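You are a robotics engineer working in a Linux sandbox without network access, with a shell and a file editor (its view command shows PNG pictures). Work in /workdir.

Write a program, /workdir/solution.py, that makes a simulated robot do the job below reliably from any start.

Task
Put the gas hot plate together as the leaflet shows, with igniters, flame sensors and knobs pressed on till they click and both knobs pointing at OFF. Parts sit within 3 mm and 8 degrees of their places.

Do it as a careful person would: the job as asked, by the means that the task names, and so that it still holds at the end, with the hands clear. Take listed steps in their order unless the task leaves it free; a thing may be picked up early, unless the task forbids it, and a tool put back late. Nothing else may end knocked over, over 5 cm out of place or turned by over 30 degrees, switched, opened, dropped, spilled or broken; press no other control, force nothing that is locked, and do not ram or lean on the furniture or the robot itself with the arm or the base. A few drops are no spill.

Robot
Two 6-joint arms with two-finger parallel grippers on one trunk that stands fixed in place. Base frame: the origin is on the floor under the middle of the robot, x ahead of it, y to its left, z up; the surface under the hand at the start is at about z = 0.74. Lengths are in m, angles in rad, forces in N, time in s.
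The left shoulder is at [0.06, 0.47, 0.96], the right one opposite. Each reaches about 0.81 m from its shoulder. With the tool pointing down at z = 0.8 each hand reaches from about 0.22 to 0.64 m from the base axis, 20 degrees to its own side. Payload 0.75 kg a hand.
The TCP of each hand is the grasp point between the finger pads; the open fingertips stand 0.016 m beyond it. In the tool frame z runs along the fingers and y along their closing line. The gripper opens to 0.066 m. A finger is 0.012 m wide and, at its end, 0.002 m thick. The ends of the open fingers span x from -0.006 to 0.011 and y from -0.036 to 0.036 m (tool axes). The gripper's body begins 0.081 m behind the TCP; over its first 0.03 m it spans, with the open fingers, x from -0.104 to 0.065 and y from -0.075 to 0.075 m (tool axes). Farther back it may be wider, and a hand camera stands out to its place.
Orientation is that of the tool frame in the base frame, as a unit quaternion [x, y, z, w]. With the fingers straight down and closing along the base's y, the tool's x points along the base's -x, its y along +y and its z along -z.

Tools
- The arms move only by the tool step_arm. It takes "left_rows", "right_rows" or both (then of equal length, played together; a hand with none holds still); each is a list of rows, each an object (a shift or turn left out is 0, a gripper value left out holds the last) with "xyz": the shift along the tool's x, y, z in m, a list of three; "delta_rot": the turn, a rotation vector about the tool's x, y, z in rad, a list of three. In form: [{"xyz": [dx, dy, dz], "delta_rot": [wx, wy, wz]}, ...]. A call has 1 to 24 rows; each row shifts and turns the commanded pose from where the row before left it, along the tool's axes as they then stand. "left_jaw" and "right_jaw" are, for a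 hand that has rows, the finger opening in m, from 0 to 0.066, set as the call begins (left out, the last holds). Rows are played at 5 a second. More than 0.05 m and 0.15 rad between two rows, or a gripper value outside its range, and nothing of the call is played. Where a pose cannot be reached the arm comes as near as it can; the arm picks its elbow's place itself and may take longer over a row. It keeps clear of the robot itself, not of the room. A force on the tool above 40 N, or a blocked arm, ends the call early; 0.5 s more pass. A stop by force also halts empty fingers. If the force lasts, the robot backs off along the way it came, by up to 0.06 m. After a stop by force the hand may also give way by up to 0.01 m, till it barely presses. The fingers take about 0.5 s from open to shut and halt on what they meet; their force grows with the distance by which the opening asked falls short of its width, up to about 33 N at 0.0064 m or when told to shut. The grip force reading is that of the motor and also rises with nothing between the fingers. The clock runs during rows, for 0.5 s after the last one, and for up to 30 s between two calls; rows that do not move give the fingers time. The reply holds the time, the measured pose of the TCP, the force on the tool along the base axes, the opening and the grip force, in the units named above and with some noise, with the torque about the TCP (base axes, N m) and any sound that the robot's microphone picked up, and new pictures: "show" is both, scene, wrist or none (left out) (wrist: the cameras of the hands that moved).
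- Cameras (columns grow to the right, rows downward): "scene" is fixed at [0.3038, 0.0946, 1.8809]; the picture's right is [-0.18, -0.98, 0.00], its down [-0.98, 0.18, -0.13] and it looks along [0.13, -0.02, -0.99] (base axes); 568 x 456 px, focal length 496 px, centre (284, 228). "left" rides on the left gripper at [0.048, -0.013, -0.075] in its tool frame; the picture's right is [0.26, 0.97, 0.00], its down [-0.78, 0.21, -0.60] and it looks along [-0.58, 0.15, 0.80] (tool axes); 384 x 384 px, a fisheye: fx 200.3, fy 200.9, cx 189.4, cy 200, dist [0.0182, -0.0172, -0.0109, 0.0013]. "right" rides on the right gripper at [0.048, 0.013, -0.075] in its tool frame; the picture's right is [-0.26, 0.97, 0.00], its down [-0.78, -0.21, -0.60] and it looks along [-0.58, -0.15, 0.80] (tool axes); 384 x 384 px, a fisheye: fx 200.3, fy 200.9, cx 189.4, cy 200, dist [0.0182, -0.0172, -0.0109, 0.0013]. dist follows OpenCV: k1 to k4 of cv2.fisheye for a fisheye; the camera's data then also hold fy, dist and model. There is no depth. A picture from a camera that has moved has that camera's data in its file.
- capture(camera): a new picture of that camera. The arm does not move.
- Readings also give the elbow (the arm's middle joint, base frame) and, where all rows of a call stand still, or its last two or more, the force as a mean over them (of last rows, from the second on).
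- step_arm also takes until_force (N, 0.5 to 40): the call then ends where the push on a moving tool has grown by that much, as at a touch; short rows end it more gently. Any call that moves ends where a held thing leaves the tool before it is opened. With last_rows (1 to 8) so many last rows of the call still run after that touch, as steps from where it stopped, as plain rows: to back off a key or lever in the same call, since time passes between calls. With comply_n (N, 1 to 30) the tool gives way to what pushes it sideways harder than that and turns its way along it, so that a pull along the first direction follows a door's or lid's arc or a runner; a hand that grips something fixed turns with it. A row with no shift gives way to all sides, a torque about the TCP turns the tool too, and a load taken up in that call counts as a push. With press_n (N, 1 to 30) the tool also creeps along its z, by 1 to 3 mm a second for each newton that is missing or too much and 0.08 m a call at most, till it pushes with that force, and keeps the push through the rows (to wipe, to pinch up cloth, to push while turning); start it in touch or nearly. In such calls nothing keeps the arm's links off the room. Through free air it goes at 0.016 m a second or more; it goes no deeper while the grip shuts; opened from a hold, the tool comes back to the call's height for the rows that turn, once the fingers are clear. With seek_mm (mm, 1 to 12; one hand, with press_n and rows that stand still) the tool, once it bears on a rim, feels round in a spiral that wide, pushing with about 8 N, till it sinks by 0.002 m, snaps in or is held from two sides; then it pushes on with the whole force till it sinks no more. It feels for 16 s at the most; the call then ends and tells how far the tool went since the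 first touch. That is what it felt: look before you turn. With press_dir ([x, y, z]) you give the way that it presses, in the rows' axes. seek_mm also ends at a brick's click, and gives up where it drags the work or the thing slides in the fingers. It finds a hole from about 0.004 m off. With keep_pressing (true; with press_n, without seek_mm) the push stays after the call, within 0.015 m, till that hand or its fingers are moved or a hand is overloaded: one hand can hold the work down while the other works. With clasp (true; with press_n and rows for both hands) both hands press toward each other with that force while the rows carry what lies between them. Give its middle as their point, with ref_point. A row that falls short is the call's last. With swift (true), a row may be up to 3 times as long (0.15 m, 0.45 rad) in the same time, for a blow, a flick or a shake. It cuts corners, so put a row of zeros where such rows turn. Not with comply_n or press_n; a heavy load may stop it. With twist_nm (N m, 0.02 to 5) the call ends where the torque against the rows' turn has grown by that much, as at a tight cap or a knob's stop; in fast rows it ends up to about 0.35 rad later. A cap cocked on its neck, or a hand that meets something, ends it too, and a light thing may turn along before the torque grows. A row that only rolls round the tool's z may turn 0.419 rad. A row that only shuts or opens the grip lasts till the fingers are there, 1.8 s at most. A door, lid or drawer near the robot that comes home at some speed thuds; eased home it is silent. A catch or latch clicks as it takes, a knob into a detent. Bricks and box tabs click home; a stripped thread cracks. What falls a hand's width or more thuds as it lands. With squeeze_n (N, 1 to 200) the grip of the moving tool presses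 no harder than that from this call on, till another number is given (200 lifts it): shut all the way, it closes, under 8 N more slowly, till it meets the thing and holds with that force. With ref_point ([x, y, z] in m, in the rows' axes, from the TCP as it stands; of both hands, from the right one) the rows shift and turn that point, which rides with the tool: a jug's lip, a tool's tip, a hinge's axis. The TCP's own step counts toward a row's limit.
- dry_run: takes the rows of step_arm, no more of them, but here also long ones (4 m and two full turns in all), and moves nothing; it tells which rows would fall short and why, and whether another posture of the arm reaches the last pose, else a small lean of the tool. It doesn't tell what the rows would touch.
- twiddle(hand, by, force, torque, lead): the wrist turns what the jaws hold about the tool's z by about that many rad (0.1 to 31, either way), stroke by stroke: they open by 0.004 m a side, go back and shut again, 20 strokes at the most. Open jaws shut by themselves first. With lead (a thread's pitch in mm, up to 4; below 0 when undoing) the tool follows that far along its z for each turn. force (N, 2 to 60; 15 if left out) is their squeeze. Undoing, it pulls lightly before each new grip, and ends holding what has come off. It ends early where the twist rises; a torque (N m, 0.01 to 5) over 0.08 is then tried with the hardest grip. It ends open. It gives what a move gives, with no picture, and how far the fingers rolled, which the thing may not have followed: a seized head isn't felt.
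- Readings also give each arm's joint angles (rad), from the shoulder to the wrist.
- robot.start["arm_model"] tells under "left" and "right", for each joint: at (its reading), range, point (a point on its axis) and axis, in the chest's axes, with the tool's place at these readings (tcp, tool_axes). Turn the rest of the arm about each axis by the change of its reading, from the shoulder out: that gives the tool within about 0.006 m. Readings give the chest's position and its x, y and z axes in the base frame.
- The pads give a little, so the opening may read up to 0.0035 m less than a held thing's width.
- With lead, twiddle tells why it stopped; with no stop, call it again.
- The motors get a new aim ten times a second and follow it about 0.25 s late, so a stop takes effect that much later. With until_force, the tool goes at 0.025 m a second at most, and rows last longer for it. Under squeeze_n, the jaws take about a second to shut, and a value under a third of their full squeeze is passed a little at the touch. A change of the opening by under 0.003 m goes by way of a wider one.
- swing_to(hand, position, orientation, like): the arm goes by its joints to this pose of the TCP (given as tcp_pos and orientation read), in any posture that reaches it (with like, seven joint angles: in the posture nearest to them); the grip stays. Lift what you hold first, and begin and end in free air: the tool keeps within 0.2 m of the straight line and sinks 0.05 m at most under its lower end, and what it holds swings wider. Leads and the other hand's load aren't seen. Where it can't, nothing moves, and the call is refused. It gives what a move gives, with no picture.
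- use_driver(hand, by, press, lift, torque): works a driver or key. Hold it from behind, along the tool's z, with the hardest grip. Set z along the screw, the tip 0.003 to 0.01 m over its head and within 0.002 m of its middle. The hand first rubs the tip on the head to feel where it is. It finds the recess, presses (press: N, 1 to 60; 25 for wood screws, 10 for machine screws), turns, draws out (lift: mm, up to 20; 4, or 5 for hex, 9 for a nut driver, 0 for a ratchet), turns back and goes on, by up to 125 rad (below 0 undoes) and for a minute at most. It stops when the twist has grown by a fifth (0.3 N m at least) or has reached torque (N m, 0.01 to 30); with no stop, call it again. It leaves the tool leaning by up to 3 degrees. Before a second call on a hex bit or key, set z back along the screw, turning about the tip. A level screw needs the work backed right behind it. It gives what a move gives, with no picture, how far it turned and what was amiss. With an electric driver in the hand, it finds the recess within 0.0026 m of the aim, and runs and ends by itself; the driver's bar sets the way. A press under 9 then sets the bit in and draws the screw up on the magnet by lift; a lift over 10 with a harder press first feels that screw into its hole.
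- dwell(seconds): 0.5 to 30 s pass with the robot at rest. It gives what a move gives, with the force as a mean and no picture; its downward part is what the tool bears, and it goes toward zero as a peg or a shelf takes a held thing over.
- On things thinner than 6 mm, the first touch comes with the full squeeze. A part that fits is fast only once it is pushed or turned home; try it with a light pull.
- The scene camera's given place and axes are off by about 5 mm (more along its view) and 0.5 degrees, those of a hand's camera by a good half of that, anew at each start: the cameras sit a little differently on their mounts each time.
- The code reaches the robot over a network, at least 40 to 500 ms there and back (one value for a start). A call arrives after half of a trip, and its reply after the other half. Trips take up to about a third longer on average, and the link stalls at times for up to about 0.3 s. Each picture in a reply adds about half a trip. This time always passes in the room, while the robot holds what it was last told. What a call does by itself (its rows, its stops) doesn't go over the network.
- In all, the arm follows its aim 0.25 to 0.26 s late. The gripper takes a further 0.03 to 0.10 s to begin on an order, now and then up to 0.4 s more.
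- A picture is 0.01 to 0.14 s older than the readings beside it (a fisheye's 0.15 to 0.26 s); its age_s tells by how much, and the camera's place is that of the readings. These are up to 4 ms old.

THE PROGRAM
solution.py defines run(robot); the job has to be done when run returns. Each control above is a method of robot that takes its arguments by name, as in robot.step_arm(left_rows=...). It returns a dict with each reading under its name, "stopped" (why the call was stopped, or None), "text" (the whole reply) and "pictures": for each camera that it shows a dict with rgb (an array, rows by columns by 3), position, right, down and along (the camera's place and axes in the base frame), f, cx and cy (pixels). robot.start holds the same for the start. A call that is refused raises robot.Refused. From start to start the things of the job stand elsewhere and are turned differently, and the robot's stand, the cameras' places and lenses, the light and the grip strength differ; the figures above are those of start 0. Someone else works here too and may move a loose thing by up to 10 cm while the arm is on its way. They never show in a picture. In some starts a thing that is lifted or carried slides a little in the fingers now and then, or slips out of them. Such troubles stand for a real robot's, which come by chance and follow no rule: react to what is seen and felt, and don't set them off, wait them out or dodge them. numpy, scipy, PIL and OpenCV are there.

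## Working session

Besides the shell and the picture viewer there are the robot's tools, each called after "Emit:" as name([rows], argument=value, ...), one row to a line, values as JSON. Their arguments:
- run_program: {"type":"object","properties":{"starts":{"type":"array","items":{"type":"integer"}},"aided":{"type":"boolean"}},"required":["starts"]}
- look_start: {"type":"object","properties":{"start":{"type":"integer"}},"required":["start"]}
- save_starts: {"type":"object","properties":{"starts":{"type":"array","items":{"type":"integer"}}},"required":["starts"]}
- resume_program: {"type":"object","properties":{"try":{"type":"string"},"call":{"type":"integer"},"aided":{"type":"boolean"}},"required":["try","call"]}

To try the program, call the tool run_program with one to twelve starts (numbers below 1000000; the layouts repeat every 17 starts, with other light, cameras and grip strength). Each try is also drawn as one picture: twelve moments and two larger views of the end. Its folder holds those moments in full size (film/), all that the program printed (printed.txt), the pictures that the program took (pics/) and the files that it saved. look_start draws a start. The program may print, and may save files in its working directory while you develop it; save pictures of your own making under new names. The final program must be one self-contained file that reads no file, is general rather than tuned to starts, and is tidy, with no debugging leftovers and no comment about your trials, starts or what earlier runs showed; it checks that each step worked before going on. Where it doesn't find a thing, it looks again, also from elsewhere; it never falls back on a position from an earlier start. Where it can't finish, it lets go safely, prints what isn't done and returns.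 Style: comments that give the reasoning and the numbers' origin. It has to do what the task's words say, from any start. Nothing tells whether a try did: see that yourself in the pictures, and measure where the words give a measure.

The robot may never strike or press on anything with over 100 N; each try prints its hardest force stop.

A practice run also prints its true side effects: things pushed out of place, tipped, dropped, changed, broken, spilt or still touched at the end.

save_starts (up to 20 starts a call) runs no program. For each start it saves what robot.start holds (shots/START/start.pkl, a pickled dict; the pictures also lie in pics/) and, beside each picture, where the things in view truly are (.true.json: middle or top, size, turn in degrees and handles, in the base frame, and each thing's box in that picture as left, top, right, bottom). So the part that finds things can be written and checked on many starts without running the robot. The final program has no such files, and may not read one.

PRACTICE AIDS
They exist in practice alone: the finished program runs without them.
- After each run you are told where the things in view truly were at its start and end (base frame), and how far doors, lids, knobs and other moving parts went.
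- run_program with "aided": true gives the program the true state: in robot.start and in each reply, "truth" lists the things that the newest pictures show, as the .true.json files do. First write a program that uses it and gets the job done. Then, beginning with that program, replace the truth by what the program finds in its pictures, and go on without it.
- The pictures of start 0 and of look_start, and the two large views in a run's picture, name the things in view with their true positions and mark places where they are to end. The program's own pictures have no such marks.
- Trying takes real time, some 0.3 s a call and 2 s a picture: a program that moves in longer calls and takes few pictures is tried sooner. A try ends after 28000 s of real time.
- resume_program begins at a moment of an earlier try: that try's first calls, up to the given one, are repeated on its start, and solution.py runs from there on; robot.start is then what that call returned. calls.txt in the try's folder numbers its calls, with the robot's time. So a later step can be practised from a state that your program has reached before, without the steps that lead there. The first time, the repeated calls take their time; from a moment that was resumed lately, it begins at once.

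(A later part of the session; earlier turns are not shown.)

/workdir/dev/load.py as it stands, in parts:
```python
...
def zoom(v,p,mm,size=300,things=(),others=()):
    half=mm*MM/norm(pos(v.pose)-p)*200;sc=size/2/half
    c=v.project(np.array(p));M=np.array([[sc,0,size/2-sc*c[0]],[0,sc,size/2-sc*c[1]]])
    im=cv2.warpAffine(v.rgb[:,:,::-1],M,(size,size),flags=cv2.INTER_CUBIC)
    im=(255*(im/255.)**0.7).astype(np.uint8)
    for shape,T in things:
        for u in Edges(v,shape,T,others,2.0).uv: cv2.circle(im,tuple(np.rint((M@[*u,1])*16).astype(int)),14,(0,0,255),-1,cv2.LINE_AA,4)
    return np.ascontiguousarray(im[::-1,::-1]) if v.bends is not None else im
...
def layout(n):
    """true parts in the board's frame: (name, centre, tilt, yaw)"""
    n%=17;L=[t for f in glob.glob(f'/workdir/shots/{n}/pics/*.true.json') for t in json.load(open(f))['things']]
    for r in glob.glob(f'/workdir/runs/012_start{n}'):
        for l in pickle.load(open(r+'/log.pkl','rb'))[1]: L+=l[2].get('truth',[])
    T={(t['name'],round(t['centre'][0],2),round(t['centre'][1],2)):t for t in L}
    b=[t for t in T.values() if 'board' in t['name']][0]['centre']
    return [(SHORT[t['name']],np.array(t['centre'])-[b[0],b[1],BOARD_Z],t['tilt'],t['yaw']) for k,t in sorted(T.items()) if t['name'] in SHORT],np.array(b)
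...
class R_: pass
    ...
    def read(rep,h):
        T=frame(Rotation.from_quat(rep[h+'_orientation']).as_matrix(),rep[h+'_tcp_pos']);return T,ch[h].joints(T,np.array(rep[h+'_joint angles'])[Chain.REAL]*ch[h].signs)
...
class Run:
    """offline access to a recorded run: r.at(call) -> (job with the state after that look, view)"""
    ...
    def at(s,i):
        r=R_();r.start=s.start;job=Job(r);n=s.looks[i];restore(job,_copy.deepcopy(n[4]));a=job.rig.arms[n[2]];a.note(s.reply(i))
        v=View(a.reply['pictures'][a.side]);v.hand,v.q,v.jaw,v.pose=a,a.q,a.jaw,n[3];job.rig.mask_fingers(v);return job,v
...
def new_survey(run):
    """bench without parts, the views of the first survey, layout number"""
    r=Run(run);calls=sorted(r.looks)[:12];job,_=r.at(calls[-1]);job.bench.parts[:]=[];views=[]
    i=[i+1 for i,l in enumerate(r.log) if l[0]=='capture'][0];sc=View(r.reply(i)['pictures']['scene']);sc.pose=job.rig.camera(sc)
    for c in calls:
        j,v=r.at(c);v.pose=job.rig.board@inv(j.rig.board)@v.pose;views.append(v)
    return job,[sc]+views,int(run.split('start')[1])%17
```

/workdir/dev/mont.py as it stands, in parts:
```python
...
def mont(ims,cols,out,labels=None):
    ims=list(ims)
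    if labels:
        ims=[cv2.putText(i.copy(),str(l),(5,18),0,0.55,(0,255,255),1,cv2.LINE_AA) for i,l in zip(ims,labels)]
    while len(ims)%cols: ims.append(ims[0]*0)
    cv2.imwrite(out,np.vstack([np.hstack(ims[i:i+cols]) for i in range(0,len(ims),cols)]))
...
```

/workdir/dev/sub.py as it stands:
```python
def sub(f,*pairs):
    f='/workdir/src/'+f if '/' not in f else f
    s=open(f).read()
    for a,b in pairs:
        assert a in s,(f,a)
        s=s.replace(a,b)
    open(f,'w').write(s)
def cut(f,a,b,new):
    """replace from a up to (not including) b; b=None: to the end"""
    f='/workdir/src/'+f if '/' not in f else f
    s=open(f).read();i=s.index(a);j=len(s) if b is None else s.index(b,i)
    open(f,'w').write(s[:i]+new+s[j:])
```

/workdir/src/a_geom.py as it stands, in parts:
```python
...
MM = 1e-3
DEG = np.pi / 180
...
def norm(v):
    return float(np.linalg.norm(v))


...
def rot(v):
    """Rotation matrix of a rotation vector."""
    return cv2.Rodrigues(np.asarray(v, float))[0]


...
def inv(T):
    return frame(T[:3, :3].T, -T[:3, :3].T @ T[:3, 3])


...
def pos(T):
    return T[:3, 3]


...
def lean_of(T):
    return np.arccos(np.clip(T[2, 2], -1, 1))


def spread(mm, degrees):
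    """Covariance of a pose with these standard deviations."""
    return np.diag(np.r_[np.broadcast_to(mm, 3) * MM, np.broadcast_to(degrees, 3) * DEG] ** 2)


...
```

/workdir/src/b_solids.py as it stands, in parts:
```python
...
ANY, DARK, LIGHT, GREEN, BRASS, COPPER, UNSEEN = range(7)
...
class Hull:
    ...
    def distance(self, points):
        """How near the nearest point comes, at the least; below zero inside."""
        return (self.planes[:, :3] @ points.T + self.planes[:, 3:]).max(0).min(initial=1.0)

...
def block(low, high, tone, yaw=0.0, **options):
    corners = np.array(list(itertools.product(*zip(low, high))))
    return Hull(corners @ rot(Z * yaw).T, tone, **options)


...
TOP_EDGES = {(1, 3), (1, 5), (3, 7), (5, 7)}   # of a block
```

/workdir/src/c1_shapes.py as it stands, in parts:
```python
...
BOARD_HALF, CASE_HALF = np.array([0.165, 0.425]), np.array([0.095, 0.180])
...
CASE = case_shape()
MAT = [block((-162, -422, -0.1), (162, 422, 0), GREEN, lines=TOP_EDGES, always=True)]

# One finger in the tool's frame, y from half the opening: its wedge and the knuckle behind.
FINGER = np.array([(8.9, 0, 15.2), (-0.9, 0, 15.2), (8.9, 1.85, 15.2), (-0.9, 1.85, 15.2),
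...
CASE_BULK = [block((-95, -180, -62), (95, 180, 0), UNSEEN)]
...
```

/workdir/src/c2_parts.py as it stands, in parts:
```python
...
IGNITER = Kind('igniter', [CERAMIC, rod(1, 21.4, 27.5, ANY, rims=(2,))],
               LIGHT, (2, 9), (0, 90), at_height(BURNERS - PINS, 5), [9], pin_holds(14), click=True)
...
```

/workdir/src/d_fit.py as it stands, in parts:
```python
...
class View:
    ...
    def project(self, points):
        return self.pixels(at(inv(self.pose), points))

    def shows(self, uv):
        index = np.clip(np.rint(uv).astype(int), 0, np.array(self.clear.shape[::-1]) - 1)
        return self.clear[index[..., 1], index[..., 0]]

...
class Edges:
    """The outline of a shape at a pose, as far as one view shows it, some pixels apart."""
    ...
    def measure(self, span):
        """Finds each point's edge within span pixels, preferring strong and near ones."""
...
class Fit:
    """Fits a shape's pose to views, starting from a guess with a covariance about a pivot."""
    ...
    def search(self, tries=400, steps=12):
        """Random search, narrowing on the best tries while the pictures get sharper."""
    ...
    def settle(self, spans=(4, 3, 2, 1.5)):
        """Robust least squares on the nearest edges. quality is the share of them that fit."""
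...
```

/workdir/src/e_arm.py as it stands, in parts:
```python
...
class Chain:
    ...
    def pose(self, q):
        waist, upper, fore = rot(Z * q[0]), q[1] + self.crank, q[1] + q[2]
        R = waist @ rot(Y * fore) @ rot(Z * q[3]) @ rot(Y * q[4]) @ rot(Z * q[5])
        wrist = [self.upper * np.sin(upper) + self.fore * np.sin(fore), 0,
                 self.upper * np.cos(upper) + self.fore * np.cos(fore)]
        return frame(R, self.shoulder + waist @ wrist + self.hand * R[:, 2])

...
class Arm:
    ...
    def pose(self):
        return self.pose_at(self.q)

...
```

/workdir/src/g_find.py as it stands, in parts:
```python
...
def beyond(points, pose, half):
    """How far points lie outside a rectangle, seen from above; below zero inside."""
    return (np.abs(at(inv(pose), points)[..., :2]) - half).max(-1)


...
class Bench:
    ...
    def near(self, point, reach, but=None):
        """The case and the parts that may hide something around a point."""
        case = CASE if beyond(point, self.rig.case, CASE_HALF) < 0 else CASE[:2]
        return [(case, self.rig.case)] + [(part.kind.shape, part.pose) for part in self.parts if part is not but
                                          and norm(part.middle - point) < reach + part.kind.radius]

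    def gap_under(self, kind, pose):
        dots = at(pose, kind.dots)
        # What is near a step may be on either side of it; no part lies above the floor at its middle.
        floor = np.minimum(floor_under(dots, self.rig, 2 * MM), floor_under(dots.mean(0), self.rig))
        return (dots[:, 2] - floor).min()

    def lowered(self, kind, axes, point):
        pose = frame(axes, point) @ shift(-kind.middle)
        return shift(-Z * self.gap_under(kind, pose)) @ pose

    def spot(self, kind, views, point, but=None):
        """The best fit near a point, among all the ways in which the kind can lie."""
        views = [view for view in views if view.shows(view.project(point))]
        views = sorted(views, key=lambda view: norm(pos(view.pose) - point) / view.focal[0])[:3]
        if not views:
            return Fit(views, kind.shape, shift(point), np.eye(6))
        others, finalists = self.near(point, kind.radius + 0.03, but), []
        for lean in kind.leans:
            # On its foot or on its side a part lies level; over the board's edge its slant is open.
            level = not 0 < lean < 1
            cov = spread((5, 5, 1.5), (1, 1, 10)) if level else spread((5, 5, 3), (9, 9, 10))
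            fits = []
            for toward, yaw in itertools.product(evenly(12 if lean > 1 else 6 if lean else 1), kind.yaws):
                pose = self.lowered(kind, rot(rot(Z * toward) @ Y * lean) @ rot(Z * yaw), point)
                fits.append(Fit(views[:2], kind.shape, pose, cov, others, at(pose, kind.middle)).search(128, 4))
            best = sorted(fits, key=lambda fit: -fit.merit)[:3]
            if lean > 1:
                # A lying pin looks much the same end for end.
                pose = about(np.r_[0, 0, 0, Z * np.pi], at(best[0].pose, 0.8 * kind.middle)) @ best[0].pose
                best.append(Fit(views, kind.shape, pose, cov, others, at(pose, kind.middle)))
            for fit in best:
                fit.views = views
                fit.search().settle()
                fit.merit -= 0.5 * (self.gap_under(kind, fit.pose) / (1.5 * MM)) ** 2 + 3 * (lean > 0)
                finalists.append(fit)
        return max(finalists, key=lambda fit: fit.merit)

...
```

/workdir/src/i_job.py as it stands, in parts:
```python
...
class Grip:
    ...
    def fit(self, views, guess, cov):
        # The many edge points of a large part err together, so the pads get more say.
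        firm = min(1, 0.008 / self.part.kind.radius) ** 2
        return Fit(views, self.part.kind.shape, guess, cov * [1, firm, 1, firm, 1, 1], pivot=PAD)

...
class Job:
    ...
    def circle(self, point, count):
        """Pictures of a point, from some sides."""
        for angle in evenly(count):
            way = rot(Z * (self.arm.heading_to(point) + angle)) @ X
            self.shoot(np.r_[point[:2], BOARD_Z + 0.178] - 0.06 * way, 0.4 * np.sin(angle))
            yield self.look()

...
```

```bash
cd /workdir && ls runs | tail -30; for r in 021_start7 021_start8 021_start10 019_start1; do echo == $r; grep -nE "mount|spot|route|MISHAP|found" runs/$r*/trace.txt | head -24 | cut -c1-220; done
```

```text
012_start8
013_start2
014_start2
015_start2
016_start2
016_start5
017_start5
018_start2
019_start0
019_start1
019_start3
019_start5
019_start7
019_start9
020_start21
020_start28
020_start29
020_start31
020_start32
021_start10
021_start11
021_start12
021_start13
021_start14
021_start15
021_start16
021_start4
021_start6
021_start7
021_start8
== 021_start7
1:2 === mount igniter 95 cpu 1 clock 
29:16 found l head[ -83 -156   10]0 p ring[-90 281   7]1 p ring[-104 -283    5]1 e head[-111  159   12]0 grate[ 151 -290   28]0 grate[147 349  28]0 knob[ -46 -421   12]0 knob[-68 381  12]0 ge cap[-100  -60    7]1 ll cap[
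30:16 route igniter left tilt 10 0.4  q [-1.1  0.8  1.3 -0.2  1.   1.9]
34:19   spot igniter q0.58 m4 lean 0 [ 0.4 -0.3  0.3 -0.3 -0.1 -0. ]
50:41 === mount igniter -95 cpu 67 clock 108.1
51:41 route igniter None None inf  
52:41   MISHAP no hold reaches it
60:47 found l head[ -83 -156   10]0 p ring[-90 281   7]1 p ring[-104 -283    5]1 e head[-111  159   12]0 grate[ 151 -290   28]0 grate[148 349  28]0 knob[ -46 -421   12]0 knob[-68 381  12]0 ge cap[-100  -60    7]1 ll cap[
61:47 route igniter right tilt 90 20.8 [  15. -145.   62.] q [ 1.1  0.7  1.6  0.   0.8 -2. ]
65:50   spot igniter q0.68 m6 lean 90 [ -21.9    0.4   -1.1   -0.6  -31.5 -175.9]
66:50 route igniter None None inf  
67:50   MISHAP no hold reaches it
75:54 found l head[ -83 -156   10]0 p ring[-90 281   7]1 p ring[-104 -283    5]1 e head[-111  159   12]0 grate[ 151 -290   28]0 grate[147 349  28]0 knob[ -46 -421   12]0 knob[-68 381  12]0 ge cap[-100  -60    7]1 ll cap[
76:54 route igniter right tilt 90 20.4 [  15. -145.   62.] q [ 1.1  0.7  1.6  0.   0.8 -2. ]
79:56   spot igniter q0.66 m5 lean 90 [-2.6  0.4 -0.2  0.  -0.   0.5]
92:78 route igniter right tilt 10 0.1  q [ 0.7  0.6  1.4  0.   0.9 -0.1]
95:80   spot igniter q0.75 m10 lean 0 [-0.3  0.1 -0.5  0.5 -0.3  0. ]
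108:96 === mount flame sensor 95 cpu 83 clock 256.6
109:96 route flame sensor left tilt 20 0.4  q [-0.3  0.4  2.1  0.6  0.5 -1.7]
113:98   spot flame sensor q0.68 m6 lean 0 [-0.1  0.4 -0.1 -0.1  0.  -0. ]
127:115 === mount flame sensor -95 cpu 86 clock 306.9
128:115 route flame sensor right tilt 20 0.3  q [ 0.5  0.5  2.  -0.6  0.5  1.5]
132:119   spot flame sensor q0.81 m10 lean 0 [-0.   1.1 -0.4  0.2  0.1  0. ]
148:141 === mount drip ring 95 cpu 89 clock 371.8
== 021_start8
1:2 === mount igniter 95 cpu 1 clock 
29:16 found l head[-111 -160   11]0 e head[-143  144   13]6 p ring[ -89 -281   10]2 p ring[-90 282   8]1 grate[  80 -286   27]1 grate[ 96 320  28]0 ll cap[-174    9    3]37 knob[ -45 -401   11]0 ge cap[-111  -78    8]1 k
30:16 route igniter left tilt -70 15.2  q [-0.9  0.6  1.7 -0.3  1.   2.5]
34:20   spot igniter q0.63 m3 lean 90 [ 21.8  -1.5  -1.    1.4  29.2 177.1]
35:20 route igniter left tilt 90 18.4 [-15.   5.  62.] q [-1.   0.5  2.  -0.   0.7  2.2]
38:21   spot igniter q0.64 m11 lean 90 [-2.   0.3 -1.2 -0.  -0.1  0.6]
49:41 route igniter left tilt 10 0.0  q [-0.8  0.7  1.2  0.   1.  -0.1]
52:43   spot igniter q0.42 m-4 lean 0 [-3.6 -0.8 -1.4 -0.6  0.4  0. ]
53:43   MISHAP it is not where it was
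61:47 found l head[-111 -160   11]0 e head[-143  144   13]6 p ring[ -89 -281   10]2 p ring[-89 282   8]1 grate[  80 -286   27]1 grate[ 96 320  28]0 ll cap[-174    9    3]37 knob[ -45 -401   11]0 ge cap[-111  -78    8]1 k
62:47 route igniter left tilt 10 0.2  q [-1.2  0.8  1.4  0.2  0.9 -1.4]
65:48   spot igniter q0.70 m9 lean 0 [ 1.1  0.8  0.2 -0.2  0.1 -0. ]
78:61 === mount igniter -95 cpu 75 clock 186.0
79:61 route igniter None None inf  
80:61   MISHAP no hold reaches it
88:65 found l head[-111 -160   11]0 e head[-142  144   13]6 p ring[ -89 -281   10]2 p ring[-89 282   8]1 grate[  80 -286   27]1 grate[ 96 320  28]0 ll cap[-174    9    3]37 knob[ -44 -401   11]0 ge cap[-111  -78    8]1 k
89:65 route igniter None None inf  
90:65   MISHAP no hold reaches it
98:69 found l head[-111 -160   11]0 e head[-142  144   13]6 p ring[ -89 -281   10]2 p ring[-89 282   8]1 grate[  80 -286   27]1 grate[ 96 320  28]0 ll cap[-174    9    3]37 knob[ -44 -401   11]0 ge cap[-111  -78    8]1 k
127:84 found l head[-110 -161   11]0 e head[-143  144   11]0 p ring[-91 280  12]2 p ring[ -90 -281   11]2 grate[ 96 320  27]0 grate[  80 -286   28]1 ll cap[-174    9    2]37 knob[ -45 -401   12]0 knob[-139  390   13]0 ge
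128:84 route igniter right tilt 45 2.3  q [0.6 0.5 1.9 1.4 0.6 0.7]
131:85   spot igniter q0.43 m-6 lean 90 [ 16.5 -16.5   0.6   0.1  -0.6 -95.7]
132:85   MISHAP it is not where it was
140:90 found l head[-110 -161   11]0 e head[-143  144   11]0 p ring[-91 280  12]2 p ring[ -89 -281   11]2 grate[ 96 320  27]0 grate[  80 -286   28]1 ll cap[-174    9    2]37 knob[ -45 -401   12]0 knob[-139  390   13]0 ge
== 021_start10
1:2 === mount igniter 95 cpu 1 clock 
29:16 found e head[-111  161   12]0 l head[  -1 -461   -1]0 p ring[ -89 -282    9]4 p ring[-64 290  12]1 grate[144 359  30]1 grate[ 150 -354   28]1 ge cap[-92 -32   7]0 knob[-176 -425    7]27 ll cap[-150   62    7]0 knob
30:16 route igniter right tilt -70 17.7 [-25.   5.  62.] q [ 0.9  0.9  1.2  0.3  1.3 -2.4]
33:18   spot igniter q0.59 m2 lean 90 [ 22.    0.2   0.1   0.1   5.  178. ]
34:18 route igniter left tilt -50 7.7  q [-1.4  1.   1.1  0.9  1.  -1.9]
38:22   spot igniter q0.48 m-5 lean 90 [ 0.2  1.7  0.2  0.  -0.3 -0.3]
51:37 === mount igniter -95 cpu 65 clock 139.7
52:37 route igniter right tilt 20 0.3  q [ 1.   0.5  1.9 -0.5  0.5  1.2]
56:40   spot igniter q0.70 m9 lean 0 [ 0.4  1.1  0.8 -0.1  0.2 -0. ]
69:55 === mount flame sensor 95 cpu 68 clock 182.1
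70:55 route flame sensor left tilt 30 0.8  q [ 0.1  0.5  2.1 -0.9  0.6  1.9]
74:57   spot flame sensor q0.86 m14 lean 0 [ 0.4 -1.8 -1.4 -0.2 -0.  -0. ]
88:71 === mount flame sensor -95 cpu 70 clock 219.2
89:71 route flame sensor right tilt 30 0.9  q [ 0.5  0.5  2.1 -0.9  0.7  2.1]
93:75   spot flame sensor q0.68 m7 lean 0 [-0.3  0.2  0.1  0.2 -0.   0. ]
107:96 === mount drip ring 95 cpu 73 clock 268.5
108:96 route drip ring left tilt 10 0.6  q [-0.6  0.5  2.   0.1  0.6 -0.1]
112:100   spot drip ring q0.81 m150 lean 1 [-0.3 -0.6 -4.3 -0.1 -0.   0. ]
126:124 === mount drip ring -95 cpu 79 clock 321.8
127:124 route drip ring right tilt 10 0.9  q [ 0.7  0.5  2.  -0.   0.5  0.4]
131:126   spot drip ring q0.60 m40 lean 0 [-1.8  0.7  2.1 -3.9 -0.1 -0. ]
145:145 === mount large head 95 cpu 84 clock 368.0
146:145 route large head left tilt 20 0.3  q [-0.9  0.5  1.9  0.6  0.6 -1.3]
150:147   spot large head q0.72 m31 lean 1 [-0.4  0.3 -0.8 -0.1 -0.5 -0. ]
== 019_start1
1:2 === mount igniter 95 cpu 0 clock 
29:16 found e head[-164  158   12]1 l head[-176 -126    4]52 grate[136 316  28]0 grate[ 117 -297   28]0 p ring[-90 280   9]1 p ring[ -90 -281   10]4 ge cap[-96 -87   8]5 ll cap[-147   50    7]0 knob[-135  396   12]0 knob
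30:16 route igniter left tilt 25 0.3  q [-1.   0.9  1.1  0.4  0.8 -0.9]
34:19   spot igniter q0.78 m14 lean 0 [ 0.4  0.6 -0.6 -0.2 -0.3  0. ]
48:37 === mount igniter -95 cpu 48 clock 122.1
49:37 route igniter right tilt -60 11.5  q [ 0.8  1.   1.1  0.5  1.5 -2.4]
53:42   spot igniter q0.61 m1 lean 107 [ 28.2  -5.1   5.4  21.9 154.6 -14.4]
54:42 route igniter right tilt -60 10.3  q [ 1.3  0.7  1.9 -1.5  0.7  2.7]
57:45   spot igniter q0.55 m2 lean 70 [ -29.     4.5  -14.9   47.1  134.6 -104.1]
58:45 route igniter right tilt 60 4.3  q [0.9 0.8 1.4 0.2 1.1 0.9]
61:46   spot igniter q0.56 m-2 lean 85 [ 1.8 -0.7  2.   0.2 14.4  2.5]
62:46 route igniter right tilt -60 10.0  q [ 0.9  0.9  1.2  0.3  1.3 -2.4]
65:48   spot igniter q0.57 m6 lean 69 [ -1.6   0.6  -2.3  -0.3 -15.6  -1.9]
66:48   MISHAP its pose stays unclear
67:49 route igniter right tilt 60 4.0  q [0.9 0.8 1.4 0.2 1.  0.9]
70:51   spot igniter q0.67 m5 lean 91 [ 0.1 -0.   9.1  1.3 22.   0.1]
71:51 route igniter right tilt -60 9.1  q [ 0.8  1.   1.1  0.4  1.4 -2.4]
74:53   spot igniter q0.76 m22 lean 99 [ 22.3  -1.1  -2.2   9.1 165.7 -36.9]
75:53 route igniter right tilt -60 8.3  q [ 1.3  0.7  1.8 -1.   0.8  2.1]
78:55   spot igniter q0.71 m29 lean 91 [-0.1  0.1 -3.3  0.3  7.9 -1. ]
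91:72 === mount flame sensor 95 cpu 59 clock 234.7
92:72 route flame sensor left tilt 35 1.4  q [ 0.1  0.6  1.9 -0.8  0.9  2.3]
96:75   spot flame sensor q0.78 m12 lean 0 [ 1.4 -1.6  0.5 -0.1  0.   0. ]
110:97 === mount flame sensor -95 cpu 62 clock 286.0
```

```bash
cd /workdir && export OMP_NUM_THREADS=1 OPENBLAS_NUM_THREADS=1 && cat > /tmp/a.py <<'E'
exec(open('/workdir/dev/load.py').read())
ims=[];lab=[]
for run,calls in (('021_start7',(45,46,47,50,56,60)),('021_start8',(20,21,24)),('021_start10',(18,22,25)),('019_start1',(42,45,46,48,51,53,55))):
    r=Run(run)
    L,b=layout(int(run.split('start')[1]));ig=[c for n,c,t,y in L if n=='igniter' and t>45][0]
    for c in sorted(r.looks):
        if c<min(calls) or c>max(calls): continue
        job,v=r.at(c);p=at(job.rig.board,ig);v.clear=v.lens
        if not v.shows(v.project(p)): continue
        ims.append(zoom(v,p,28,260));lab.append(f'{run[-7:]}@{c}')
    print(run,ig*1e3)
mont(ims,6,'/tmp/p.png',lab)
E
python3 /tmp/a.py
```

```text
021_start7 [-180.  -64.   -7.]
021_start8 [-180.   84.   -7.]
021_start10 [-182.  -63.   -7.]
019_start1 [-181.  -24.   -7.]
```

View /tmp/p.png

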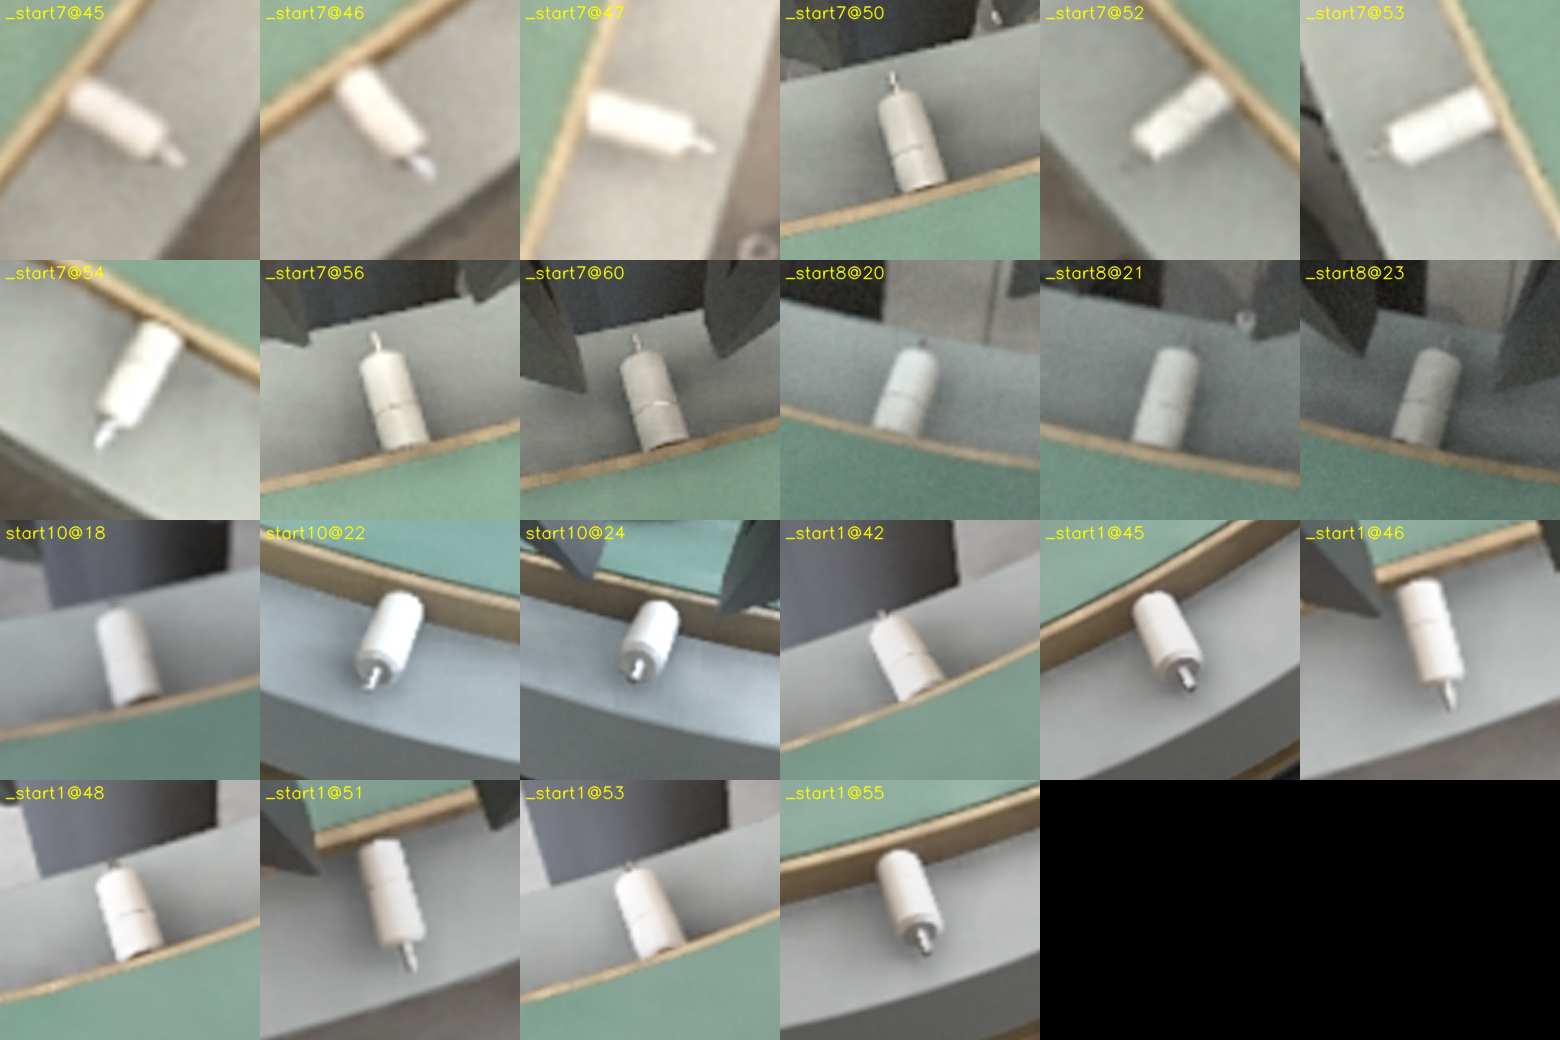

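```bash
cd /workdir && export OMP_NUM_THREADS=1 OPENBLAS_NUM_THREADS=1 && cat > dev/lie.py <<'E'
exec(open('/workdir/dev/load.py').read())
import time
cases=[]
for run,sets in (('021_start7',((45,46,47),(50,),(52,53,54),(56,),(60,),'s')),('021_start8',((20,),(21,),(20,21),(23,),'s')),('021_start10',((18,),(22,),(18,22),(24,),'s')),('019_start1',((42,),(45,),(46,),(48,),(51,),(53,),(55,),(42,45),'s'))):
    r=Run(run)
    L,b=layout(int(run.split('start')[1]));ig=[c for n,c,t,y in L if n=='igniter' and t>45][0]
    for s in sets:
        if s=='s':
            job,views,_=new_survey(run);j2,_=r.at(min(c for c in r.looks if c>16));job.bench.parts[:]=j2.bench.parts
        else:
            jv=[r.at(c) for c in s];job=jv[-1][0];views=[v for _,v in jv]
        p=at(job.rig.board,ig);job.bench.parts[:]=[q for q in job.bench.parts if norm(q.middle-p)>0.02]
        cases.append((run[-7:],s,job,views,p))
def bench():
    good=0;t=time.process_time()
    for name,s,job,views,p in cases:
        row=[]
        for d in ((0,0,0),(3,2,0),(-3,-2,0)):
            f=job.bench.spot(IGNITER,views,p+np.array(d)*MM);ok=f.pose[0,2]<-0.8;good+=ok
            row.append('%s q%.2f m%5.1f l%3.0f %s'%('ok ' if ok else 'BAD',f.quality,f.merit,lean_of(f.pose)/DEG,np.rint((at(f.pose,IGNITER.middle)-p)*1e3).astype(int)))
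        print(name,'%-14s'%str(s),' | '.join(row))
    print(good,3*len(cases),time.process_time()-t)
if __name__=='__main__': bench()
E
python3 dev/lie.py
```

```text
_start7 (45, 46, 47)   ok  q0.66 m 14.5 l 90 [ 0 -1 -1] | ok  q0.67 m 15.5 l 90 [ 0 -1 -1] | ok  q0.67 m 15.4 l 90 [ 0 -1 -1]
_start7 (50,)          BAD q0.68 m  6.7 l 90 [ 6  0 -1] | ok  q0.81 m 13.2 l 90 [ 0  0 -1] | BAD q0.69 m  7.1 l 90 [ 6  0 -2]
_start7 (52, 53, 54)   ok  q0.69 m 18.2 l 90 [0 0 0] | ok  q0.69 m 18.2 l 90 [0 0 0] | ok  q0.68 m 17.1 l 90 [0 0 0]
_start7 (56,)          ok  q0.66 m  5.2 l 90 [-2  0 -1] | BAD q0.64 m  4.6 l 90 [ 6  0 -1] | BAD q0.66 m  5.3 l 90 [ 6  0 -1]
_start7 (60,)          ok  q0.73 m 11.6 l 90 [1 0 0] | ok  q0.73 m 11.4 l 90 [1 0 0] | ok  q0.72 m 11.0 l 90 [1 0 0]
_start7 s              ok  q0.50 m -3.3 l 90 [ 0  0 -1] | ok  q0.50 m -3.1 l 90 [ 0  0 -1] | ok  q0.50 m -3.6 l 90 [ 0  0 -1]
_start8 (20,)          ok  q0.63 m  3.3 l 90 [-1  0 -1] | ok  q0.63 m  3.3 l 90 [-1  0 -1] | ok  q0.63 m  3.2 l 90 [-1  0 -1]
_start8 (21,)          BAD q0.67 m  6.1 l 90 [ 6  0 -1] | BAD q0.67 m  6.2 l 90 [ 5  0 -1] | BAD q0.67 m  6.1 l 90 [ 5  0 -1]
_start8 (20, 21)       ok  q0.64 m 10.6 l 90 [-3  0 -2] | ok  q0.63 m  9.7 l 90 [-3  0 -2] | ok  q0.64 m 10.8 l 90 [-3  0 -2]
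_start8 (23,)          ok  q0.64 m  6.4 l 90 [0 0 0] | ok  q0.69 m  9.0 l 90 [1 0 1] | ok  q0.66 m  7.9 l 90 [0 0 0]
_start8 s              ok  q0.54 m  0.7 l 90 [0 0 0] | ok  q0.53 m  0.0 l 90 [0 0 0] | ok  q0.54 m  0.7 l 90 [0 0 0]
start10 (18,)          ok  q0.60 m  1.8 l 90 [ 0 -1 -1] | ok  q0.58 m  0.9 l 90 [ 0 -1  0] | ok  q0.55 m -0.5 l 90 [-1 -1 -1]
start10 (22,)          ok  q0.77 m 11.5 l 90 [0 1 0] | ok  q0.77 m 11.5 l 90 [1 1 0] | ok  q0.77 m 11.4 l 90 [0 1 0]
start10 (18, 22)       ok  q0.48 m -4.8 l 90 [0 1 0] | ok  q0.48 m -4.8 l 90 [1 1 0] | ok  q0.48 m -4.8 l 90 [0 1 0]
start10 (24,)          BAD q0.84 m 10.4 l 90 [8 1 0] | BAD q0.84 m 10.4 l 90 [9 1 0] | BAD q0.84 m 10.3 l 90 [8 1 0]
start10 s              BAD q0.74 m 22.6 l 90 [ 5 -1 -1] | BAD q0.73 m 21.6 l 90 [ 5 -1 -1] | BAD q0.73 m 21.6 l 90 [ 5 -1 -1]
_start1 (42,)          ok  q0.60 m  2.0 l 90 [-1 -2 -1] | ok  q0.60 m  2.0 l 90 [-1 -2  0] | ok  q0.62 m  2.9 l 90 [-2 -2 -1]
_start1 (45,)          ok  q0.73 m  9.6 l 90 [ 1 -1  0] | ok  q0.73 m  9.6 l 90 [ 1 -1  0] | ok  q0.72 m  8.7 l 90 [ 1 -1  0]
_start1 (46,)          ok  q0.80 m 12.6 l 90 [ 1 -2 -1] | ok  q0.80 m 12.6 l 90 [ 1 -2 -1] | ok  q0.80 m 12.6 l 90 [ 1 -2 -1]
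_start1 (48,)          ok  q0.71 m  6.7 l 90 [-2 -1 -1] | ok  q0.71 m  6.7 l 90 [-1 -1 -1] | ok  q0.70 m  6.2 l 90 [-2 -1 -1]
_start1 (51,)          ok  q0.82 m 14.1 l 90 [ 0 -2 -1] | BAD q0.82 m 12.6 l 90 [ 7 -2 -1] | ok  q0.82 m 14.1 l 90 [ 0 -2 -1]
_start1 (53,)          ok  q0.67 m  4.9 l 90 [-2 -1 -1] | ok  q0.67 m  4.9 l 90 [-2 -1 -1] | ok  q0.67 m  4.9 l 90 [-2 -1 -1]
_start1 (55,)          ok  q0.79 m 11.8 l 90 [ 0 -1  0] | ok  q0.79 m 11.8 l 90 [ 1 -1  0] | ok  q0.79 m 11.8 l 90 [ 0 -1  0]
_start1 (42, 45)       ok  q0.49 m -4.2 l 90 [ 0 -1  0] | ok  q0.48 m -5.2 l 90 [ 0 -1  0] | ok  q0.49 m -4.2 l 90 [ 0 -1  0]
_start1 s              BAD q0.77 m 25.7 l 90 [ 5 -2  0] | BAD q0.77 m 25.7 l 90 [ 5 -2  0] | BAD q0.78 m 26.7 l 90 [ 5 -2  0]
58 75 26.283099532999998
```

```bash
cd /workdir && export OMP_NUM_THREADS=1 OPENBLAS_NUM_THREADS=1 && cat > /tmp/e.py <<'E'
exec(open('/workdir/dev/sub.py').read())
sub('c1_shapes.py',("MAT = [block((-162, -422, -0.1), (162, 422, 0), GREEN, lines=TOP_EDGES, always=True)]\n",
"MAT = [block((-162, -422, -0.1), (162, 422, 0), GREEN, lines=TOP_EDGES, always=True)]\nBOARD = [block((-165, -425, -12), (165, 425, -1), UNSEEN)]\n"))
sub('g_find.py',
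('''        """The case and the parts that may hide something around a point."""
        case = CASE if beyond(point, self.rig.case, CASE_HALF) < 0 else CASE[:2]
        return [(case, self.rig.case)] + [(part.kind.shape, part.pose) for part in self.parts if part is not but
                                          and norm(part.middle - point) < reach + part.kind.radius]
''','''        """The things that may hide something around a point."""
        things = [(CASE if beyond(point, self.rig.case, CASE_HALF) < 0 else CASE[:2], self.rig.case)]
        if beyond(point, self.rig.board, BOARD_HALF) > 0:
            things.append((BOARD, self.rig.board))
        return things + [(part.kind.shape, part.pose) for part in self.parts
                         if part is not but and norm(part.middle - point) < reach + part.kind.radius]
'''),
('''    def gap_under(self, kind, pose):
''','''    def intrusion(self, kind, pose):
        """How deep a part would stick in the board or the case."""
        return max(0, *(-bulk[0].distance(at(inv(place) @ pose, kind.dots))
                        for bulk, place in ((BOARD, self.rig.board), (CASE_BULK, self.rig.case))))

    def gap_under(self, kind, pose):
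'''),
("                fit.merit -= 0.5 * (self.gap_under(kind, fit.pose) / (1.5 * MM)) ** 2 + 3 * (lean > 0)\n",
"""                flaw = max(abs(self.gap_under(kind, fit.pose)), 1.5 * self.intrusion(kind, fit.pose))
                fit.merit -= 0.5 * (flaw / (1.5 * MM)) ** 2 + 3 * (lean > 0)
"""))
E
python3 /tmp/e.py; python3 dev/lie.py
```

```text
_start7 (45, 46, 47)   ok  q0.67 m 15.4 l 90 [ 0 -1 -1] | ok  q0.67 m 15.5 l 90 [ 0 -1 -1] | ok  q0.67 m 15.4 l 90 [ 0 -1 -1]
_start7 (50,)          ok  q0.78 m  9.7 l 90 [ 0  0 -1] | ok  q0.80 m  9.9 l 90 [ 0  0 -1] | ok  q0.80 m 10.6 l 90 [ 0  0 -1]
_start7 (52, 53, 54)   ok  q0.69 m 18.2 l 90 [0 0 0] | ok  q0.68 m 17.7 l 90 [0 0 0] | ok  q0.68 m 17.6 l 90 [0 0 0]
_start7 (56,)          ok  q0.93 m 14.8 l 90 [ 0  0 -1] | ok  q0.94 m 15.3 l 90 [ 0  0 -1] | ok  q0.91 m 14.7 l 90 [ 0  0 -1]
_start7 (60,)          ok  q0.81 m 12.5 l 90 [0 0 0] | ok  q0.81 m 12.5 l 90 [0 0 0] | ok  q0.81 m 12.5 l 90 [0 0 0]
_start7 s              ok  q0.51 m -2.3 l 90 [ 0  0 -1] | ok  q0.52 m -0.9 l 90 [0 0 0] | BAD q0.60 m -3.0 l 90 [ 5  0 -1]
_start8 (20,)          ok  q0.78 m  8.1 l 90 [-1  0 -1] | ok  q0.78 m  8.1 l 90 [-1  0 -1] | ok  q0.78 m  7.9 l 90 [-1  0 -1]
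_start8 (21,)          ok  q0.73 m  7.6 l 90 [ 0  0 -1] | ok  q0.73 m  7.7 l 90 [0 0 0] | BAD q0.87 m  2.6 l 90 [ 5  0 -1]
_start8 (20, 21)       ok  q0.71 m 16.4 l 90 [-1  0 -1] | ok  q0.75 m 18.1 l 90 [0 0 0] | BAD q0.94 m 15.3 l 90 [ 5  0 -1]
_start8 (23,)          ok  q0.76 m 11.4 l 90 [0 0 0] | ok  q0.81 m 13.9 l 90 [0 0 0] | ok  q0.79 m 12.5 l 90 [0 0 0]
_start8 s              ok  q0.55 m  2.5 l 90 [0 0 0] | ok  q0.54 m  1.5 l 90 [0 0 1] | ok  q0.56 m  2.9 l 90 [0 0 0]
start10 (18,)          BAD q0.79 m  3.4 l 90 [ 6 -1 -1] | BAD q0.79 m  3.2 l 90 [ 6 -1 -1] | BAD q0.79 m  3.8 l 90 [ 6 -1 -1]
start10 (22,)          BAD q0.85 m  3.3 l 90 [7 1 0] | ok  q0.77 m 11.5 l 90 [1 1 0] | ok  q0.77 m 11.4 l 90 [0 1 0]
start10 (18, 22)       ok  q0.50 m -3.3 l 90 [0 1 0] | BAD q0.58 m -3.8 l 90 [7 1 1] | ok  q0.49 m -4.4 l 90 [0 1 0]
start10 (24,)          BAD q0.84 m -1.7 l 90 [8 1 0] | BAD q0.84 m -2.9 l 90 [9 1 0] | ok  q0.58 m  1.3 l 90 [1 1 0]
start10 s              BAD q0.73 m 14.8 l 90 [ 5 -1 -1] | BAD q0.74 m 15.7 l 90 [ 5 -1 -1] | BAD q0.73 m 14.8 l 90 [ 5 -1 -1]
_start1 (42,)          ok  q0.77 m  7.0 l 90 [-1 -2 -1] | ok  q0.77 m  7.0 l 90 [-1 -2  0] | ok  q0.77 m  7.0 l 90 [-1 -2 -1]
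_start1 (45,)          ok  q0.73 m  9.6 l 90 [ 1 -1  0] | ok  q0.73 m  9.6 l 91 [ 1 -1  0] | ok  q0.72 m  8.7 l 90 [ 1 -1  0]
_start1 (46,)          ok  q0.80 m 12.6 l 90 [ 1 -2 -1] | ok  q0.80 m 12.6 l 90 [ 1 -2 -1] | ok  q0.80 m 12.6 l 90 [ 1 -2 -1]
_start1 (48,)          BAD q0.98 m  8.3 l 90 [ 5 -1 -1] | ok  q0.76 m  7.5 l 90 [-1 -1  0] | BAD q0.98 m  8.1 l 90 [ 5 -1 -1]
_start1 (51,)          ok  q0.82 m 14.1 l 90 [ 0 -2 -1] | ok  q0.78 m 12.2 l 90 [ 0 -2 -1] | ok  q0.82 m 14.1 l 90 [ 0 -2 -1]
_start1 (53,)          BAD q0.98 m  8.0 l 90 [ 5 -1 -1] | BAD q0.98 m  7.7 l 90 [ 5 -1 -1] | BAD q0.98 m  8.4 l 90 [ 5 -1 -1]
_start1 (55,)          ok  q0.79 m 11.8 l 90 [ 0 -1  0] | ok  q0.78 m 11.6 l 91 [ 0 -1  0] | ok  q0.79 m 11.8 l 90 [ 0 -1  0]
_start1 (42, 45)       ok  q0.55 m  1.6 l 90 [ 0 -1  0] | ok  q0.54 m  0.7 l 90 [ 0 -1  0] | ok  q0.54 m  0.8 l 90 [ 0 -1  0]
_start1 s              BAD q0.75 m 12.4 l 90 [ 5 -2 -1] | BAD q0.75 m 12.3 l 90 [ 5 -2  0] | BAD q0.76 m 14.1 l 90 [ 5 -2 -1]
54 75 22.958231447
```

```bash
cd /workdir && export OMP_NUM_THREADS=1 OPENBLAS_NUM_THREADS=1 && cat > /tmp/e.py <<'E'
exec(open('/workdir/dev/sub.py').read())
sub('g_find.py',
('''    def intrusion(self, kind, pose):
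        """How deep a part would stick in the board or the case."""
        return max(0, *(-bulk[0].distance(at(inv(place) @ pose, kind.dots))
                        for bulk, place in ((BOARD, self.rig.board), (CASE_BULK, self.rig.case))))

''','''    def unlikely(self, kind, pose):
        """Counts against a pose that floats, or sticks in board or case by more than a fit errs."""
        depth = max(-bulk[0].distance(at(inv(place) @ pose, kind.dots))
                    for bulk, place in ((BOARD, self.rig.board), (CASE_BULK, self.rig.case)))
        return 0.5 * (self.gap_under(kind, pose) / (1.5 * MM)) ** 2 + 2 * max(0, depth / MM - 1.5) ** 2

'''),
("""                flaw = max(abs(self.gap_under(kind, fit.pose)), 1.5 * self.intrusion(kind, fit.pose))
                fit.merit -= 0.5 * (flaw / (1.5 * MM)) ** 2 + 3 * (lean > 0)
""","""                fit.merit -= self.unlikely(kind, fit.pose) + 3 * (lean > 0)
"""))
E
python3 /tmp/e.py; python3 dev/lie.py
```

```text
_start7 (45, 46, 47)   ok  q0.67 m 15.4 l 90 [ 0 -1 -1] | ok  q0.67 m 15.5 l 90 [ 0 -1 -1] | ok  q0.67 m 15.4 l 90 [ 0 -1 -1]
_start7 (50,)          ok  q0.78 m  9.7 l 90 [ 0  0 -1] | ok  q0.80 m  9.9 l 90 [ 0  0 -1] | ok  q0.80 m 10.6 l 90 [ 0  0 -1]
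_start7 (52, 53, 54)   ok  q0.69 m 18.2 l 90 [0 0 0] | ok  q0.68 m 17.7 l 90 [0 0 0] | ok  q0.68 m 17.6 l 90 [0 0 0]
_start7 (56,)          ok  q0.93 m 14.8 l 90 [ 0  0 -1] | ok  q0.94 m 15.3 l 90 [ 0  0 -1] | ok  q0.91 m 14.7 l 90 [ 0  0 -1]
_start7 (60,)          ok  q0.81 m 12.5 l 90 [0 0 0] | ok  q0.81 m 12.5 l 90 [0 0 0] | ok  q0.81 m 12.5 l 90 [0 0 0]
_start7 s              ok  q0.51 m -2.3 l 90 [ 0  0 -1] | ok  q0.52 m -0.9 l 90 [0 0 0] | ok  q0.50 m -3.1 l 90 [ 0  0 -1]
_start8 (20,)          ok  q0.78 m  8.1 l 90 [-1  0 -1] | ok  q0.78 m  8.1 l 90 [-1  0 -1] | ok  q0.78 m  7.9 l 90 [-1  0 -1]
_start8 (21,)          ok  q0.73 m  7.6 l 90 [ 0  0 -1] | ok  q0.73 m  7.7 l 90 [0 0 0] | BAD q0.52 m  0.8 l  0 [1 0 8]
_start8 (20, 21)       ok  q0.71 m 16.4 l 90 [-1  0 -1] | ok  q0.75 m 18.1 l 90 [0 0 0] | ok  q0.69 m 14.3 l 90 [-2  0 -2]
_start8 (23,)          ok  q0.76 m 11.4 l 90 [0 0 0] | ok  q0.81 m 13.9 l 90 [0 0 0] | ok  q0.79 m 12.5 l 90 [0 0 0]
_start8 s              ok  q0.55 m  2.5 l 90 [0 0 0] | ok  q0.54 m  1.5 l 90 [0 0 1] | ok  q0.56 m  2.9 l 90 [0 0 0]
start10 (18,)          BAD q0.79 m  4.5 l 90 [ 6 -1 -1] | BAD q0.79 m  4.2 l 90 [ 6 -1 -1] | BAD q0.79 m  5.1 l 90 [ 6 -1 -1]
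start10 (22,)          BAD q0.85 m -0.2 l 90 [7 1 0] | ok  q0.77 m 11.5 l 90 [1 1 0] | ok  q0.77 m 11.4 l 90 [0 1 0]
start10 (18, 22)       ok  q0.50 m -3.3 l 90 [0 1 0] | BAD q0.58 m -6.0 l 90 [7 1 1] | ok  q0.49 m -4.4 l 90 [0 1 0]
start10 (24,)          BAD q0.50 m -4.8 l 90 [6 1 1] | BAD q0.38 m -8.2 l  0 [-1  0  8] | ok  q0.58 m  1.3 l 90 [1 1 0]
start10 s              BAD q0.73 m 16.2 l 90 [ 5 -1 -1] | BAD q0.74 m 17.1 l 90 [ 5 -1 -1] | BAD q0.73 m 16.3 l 90 [ 5 -1 -1]
_start1 (42,)          ok  q0.77 m  7.0 l 90 [-1 -2 -1] | ok  q0.77 m  7.0 l 90 [-1 -2  0] | ok  q0.77 m  7.0 l 90 [-1 -2 -1]
_start1 (45,)          ok  q0.73 m  9.6 l 90 [ 1 -1  0] | ok  q0.73 m  9.6 l 91 [ 1 -1  0] | ok  q0.72 m  8.7 l 90 [ 1 -1  0]
_start1 (46,)          ok  q0.80 m 12.6 l 90 [ 1 -2 -1] | ok  q0.80 m 12.6 l 90 [ 1 -2 -1] | ok  q0.80 m 12.6 l 90 [ 1 -2 -1]
_start1 (48,)          BAD q0.98 m  9.2 l 90 [ 5 -1 -1] | ok  q0.76 m  7.5 l 90 [-1 -1  0] | BAD q0.98 m  8.8 l 90 [ 5 -1 -1]
_start1 (51,)          ok  q0.82 m 14.1 l 90 [ 0 -2 -1] | ok  q0.78 m 12.2 l 90 [ 0 -2 -1] | ok  q0.82 m 14.1 l 90 [ 0 -2 -1]
_start1 (53,)          BAD q0.98 m  8.9 l 90 [ 5 -1 -1] | BAD q0.98 m  8.3 l 90 [ 5 -1 -1] | BAD q0.98 m  9.4 l 90 [ 5 -1 -1]
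_start1 (55,)          ok  q0.79 m 11.8 l 90 [ 0 -1  0] | ok  q0.78 m 11.6 l 91 [ 0 -1  0] | ok  q0.79 m 11.8 l 90 [ 0 -1  0]
_start1 (42, 45)       ok  q0.55 m  1.6 l 90 [ 0 -1  0] | ok  q0.54 m  0.7 l 90 [ 0 -1  0] | ok  q0.54 m  0.8 l 90 [ 0 -1  0]
_start1 s              BAD q0.75 m 12.0 l 90 [ 5 -2 -1] | BAD q0.75 m 11.9 l 90 [ 5 -2  0] | BAD q0.76 m 13.9 l 90 [ 5 -2 -1]
56 75 25.176227416
```

```bash
cd /workdir && export OMP_NUM_THREADS=1 OPENBLAS_NUM_THREADS=1 && cat > /tmp/a.py <<'E'
__name__='x'
exec(open('/workdir/dev/lie.py').read())
ims=[];lab=[]
def overlay(v,f,p,size=380,mm=18):
    half=mm*MM/norm(pos(v.pose)-p)*200;sc=size/2/half
    c=v.project(np.array(p));M=np.array([[sc,0,size/2-sc*c[0]],[0,sc,size/2-sc*c[1]]])
    im=cv2.warpAffine(v.rgb[:,:,::-1],M,(size,size),flags=cv2.INTER_CUBIC)
    e=Edges(v,f.shape,f.pose,f.others,2.5);e.measure(1.5)
    for u,w,fo in zip(e.uv,e.weight,e.found):
        w=w*(norm(u-fo)<1.2)
        cv2.circle(im,tuple(np.rint((M@[*u,1])*16).astype(int)),40,(0,int(255*w),int(255*(1-w))),-1,cv2.LINE_AA,4)
    return np.ascontiguousarray(im[::-1,::-1])
for name,s,job,views,p in cases:
    if s in ((56,),(21,),(18,),(22,),(24,),(48,),(53,),(55,),(46,),(51,),(60,),(42,)):
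        best=None
        for dx in (-2,0,2):
          for yaw in (-20,0,20):
            pose=job.bench.lowered(IGNITER,rot(Z*yaw*DEG)@rot(-Y*np.pi/2),p+[dx*MM,0,0])
            f=Fit(views,IGNITER.shape,pose,spread((2,2,1),(1,1,8)),job.bench.near(p,.04),at(pose,IGNITER.middle)).search().settle()
            if best is None or f.merit>best.merit: best=f
        ims.append(overlay(views[-1],best,p));lab.append(f'{name}{s} q{best.quality:.2f} m{best.merit:.0f}')
        print(lab[-1],at(inv(job.rig.board),pos(best.pose))*1e3)
mont(ims,4,'/tmp/p.png',lab)
E
python3 /tmp/a.py
```

```text
_start7(56,) q0.96 m19 [-165.84  -63.52   -7.47]
_start7(60,) q0.83 m16 [-166.12  -63.75   -7.65]
_start8(21,) q0.75 m12 [-166.55   83.2    -7.3 ]
start10(18,) q0.62 m5 [-168.52  -63.8    -7.21]
start10(22,) q0.77 m15 [-167.74  -62.39   -7.06]
start10(24,) q0.72 m12 [-168.39  -62.45   -6.48]
_start1(42,) q0.78 m11 [-167.62  -26.74   -7.07]
_start1(46,) q0.84 m18 [-167.06  -25.96   -7.64]
_start1(48,) q0.77 m11 [-167.79  -24.69   -7.02]
_start1(51,) q0.78 m15 [-166.95  -25.9    -7.73]
_start1(53,) q0.81 m12 [-168.46  -24.83   -7.4 ]
_start1(55,) q0.82 m17 [-166.53  -25.65   -7.6 ]
```

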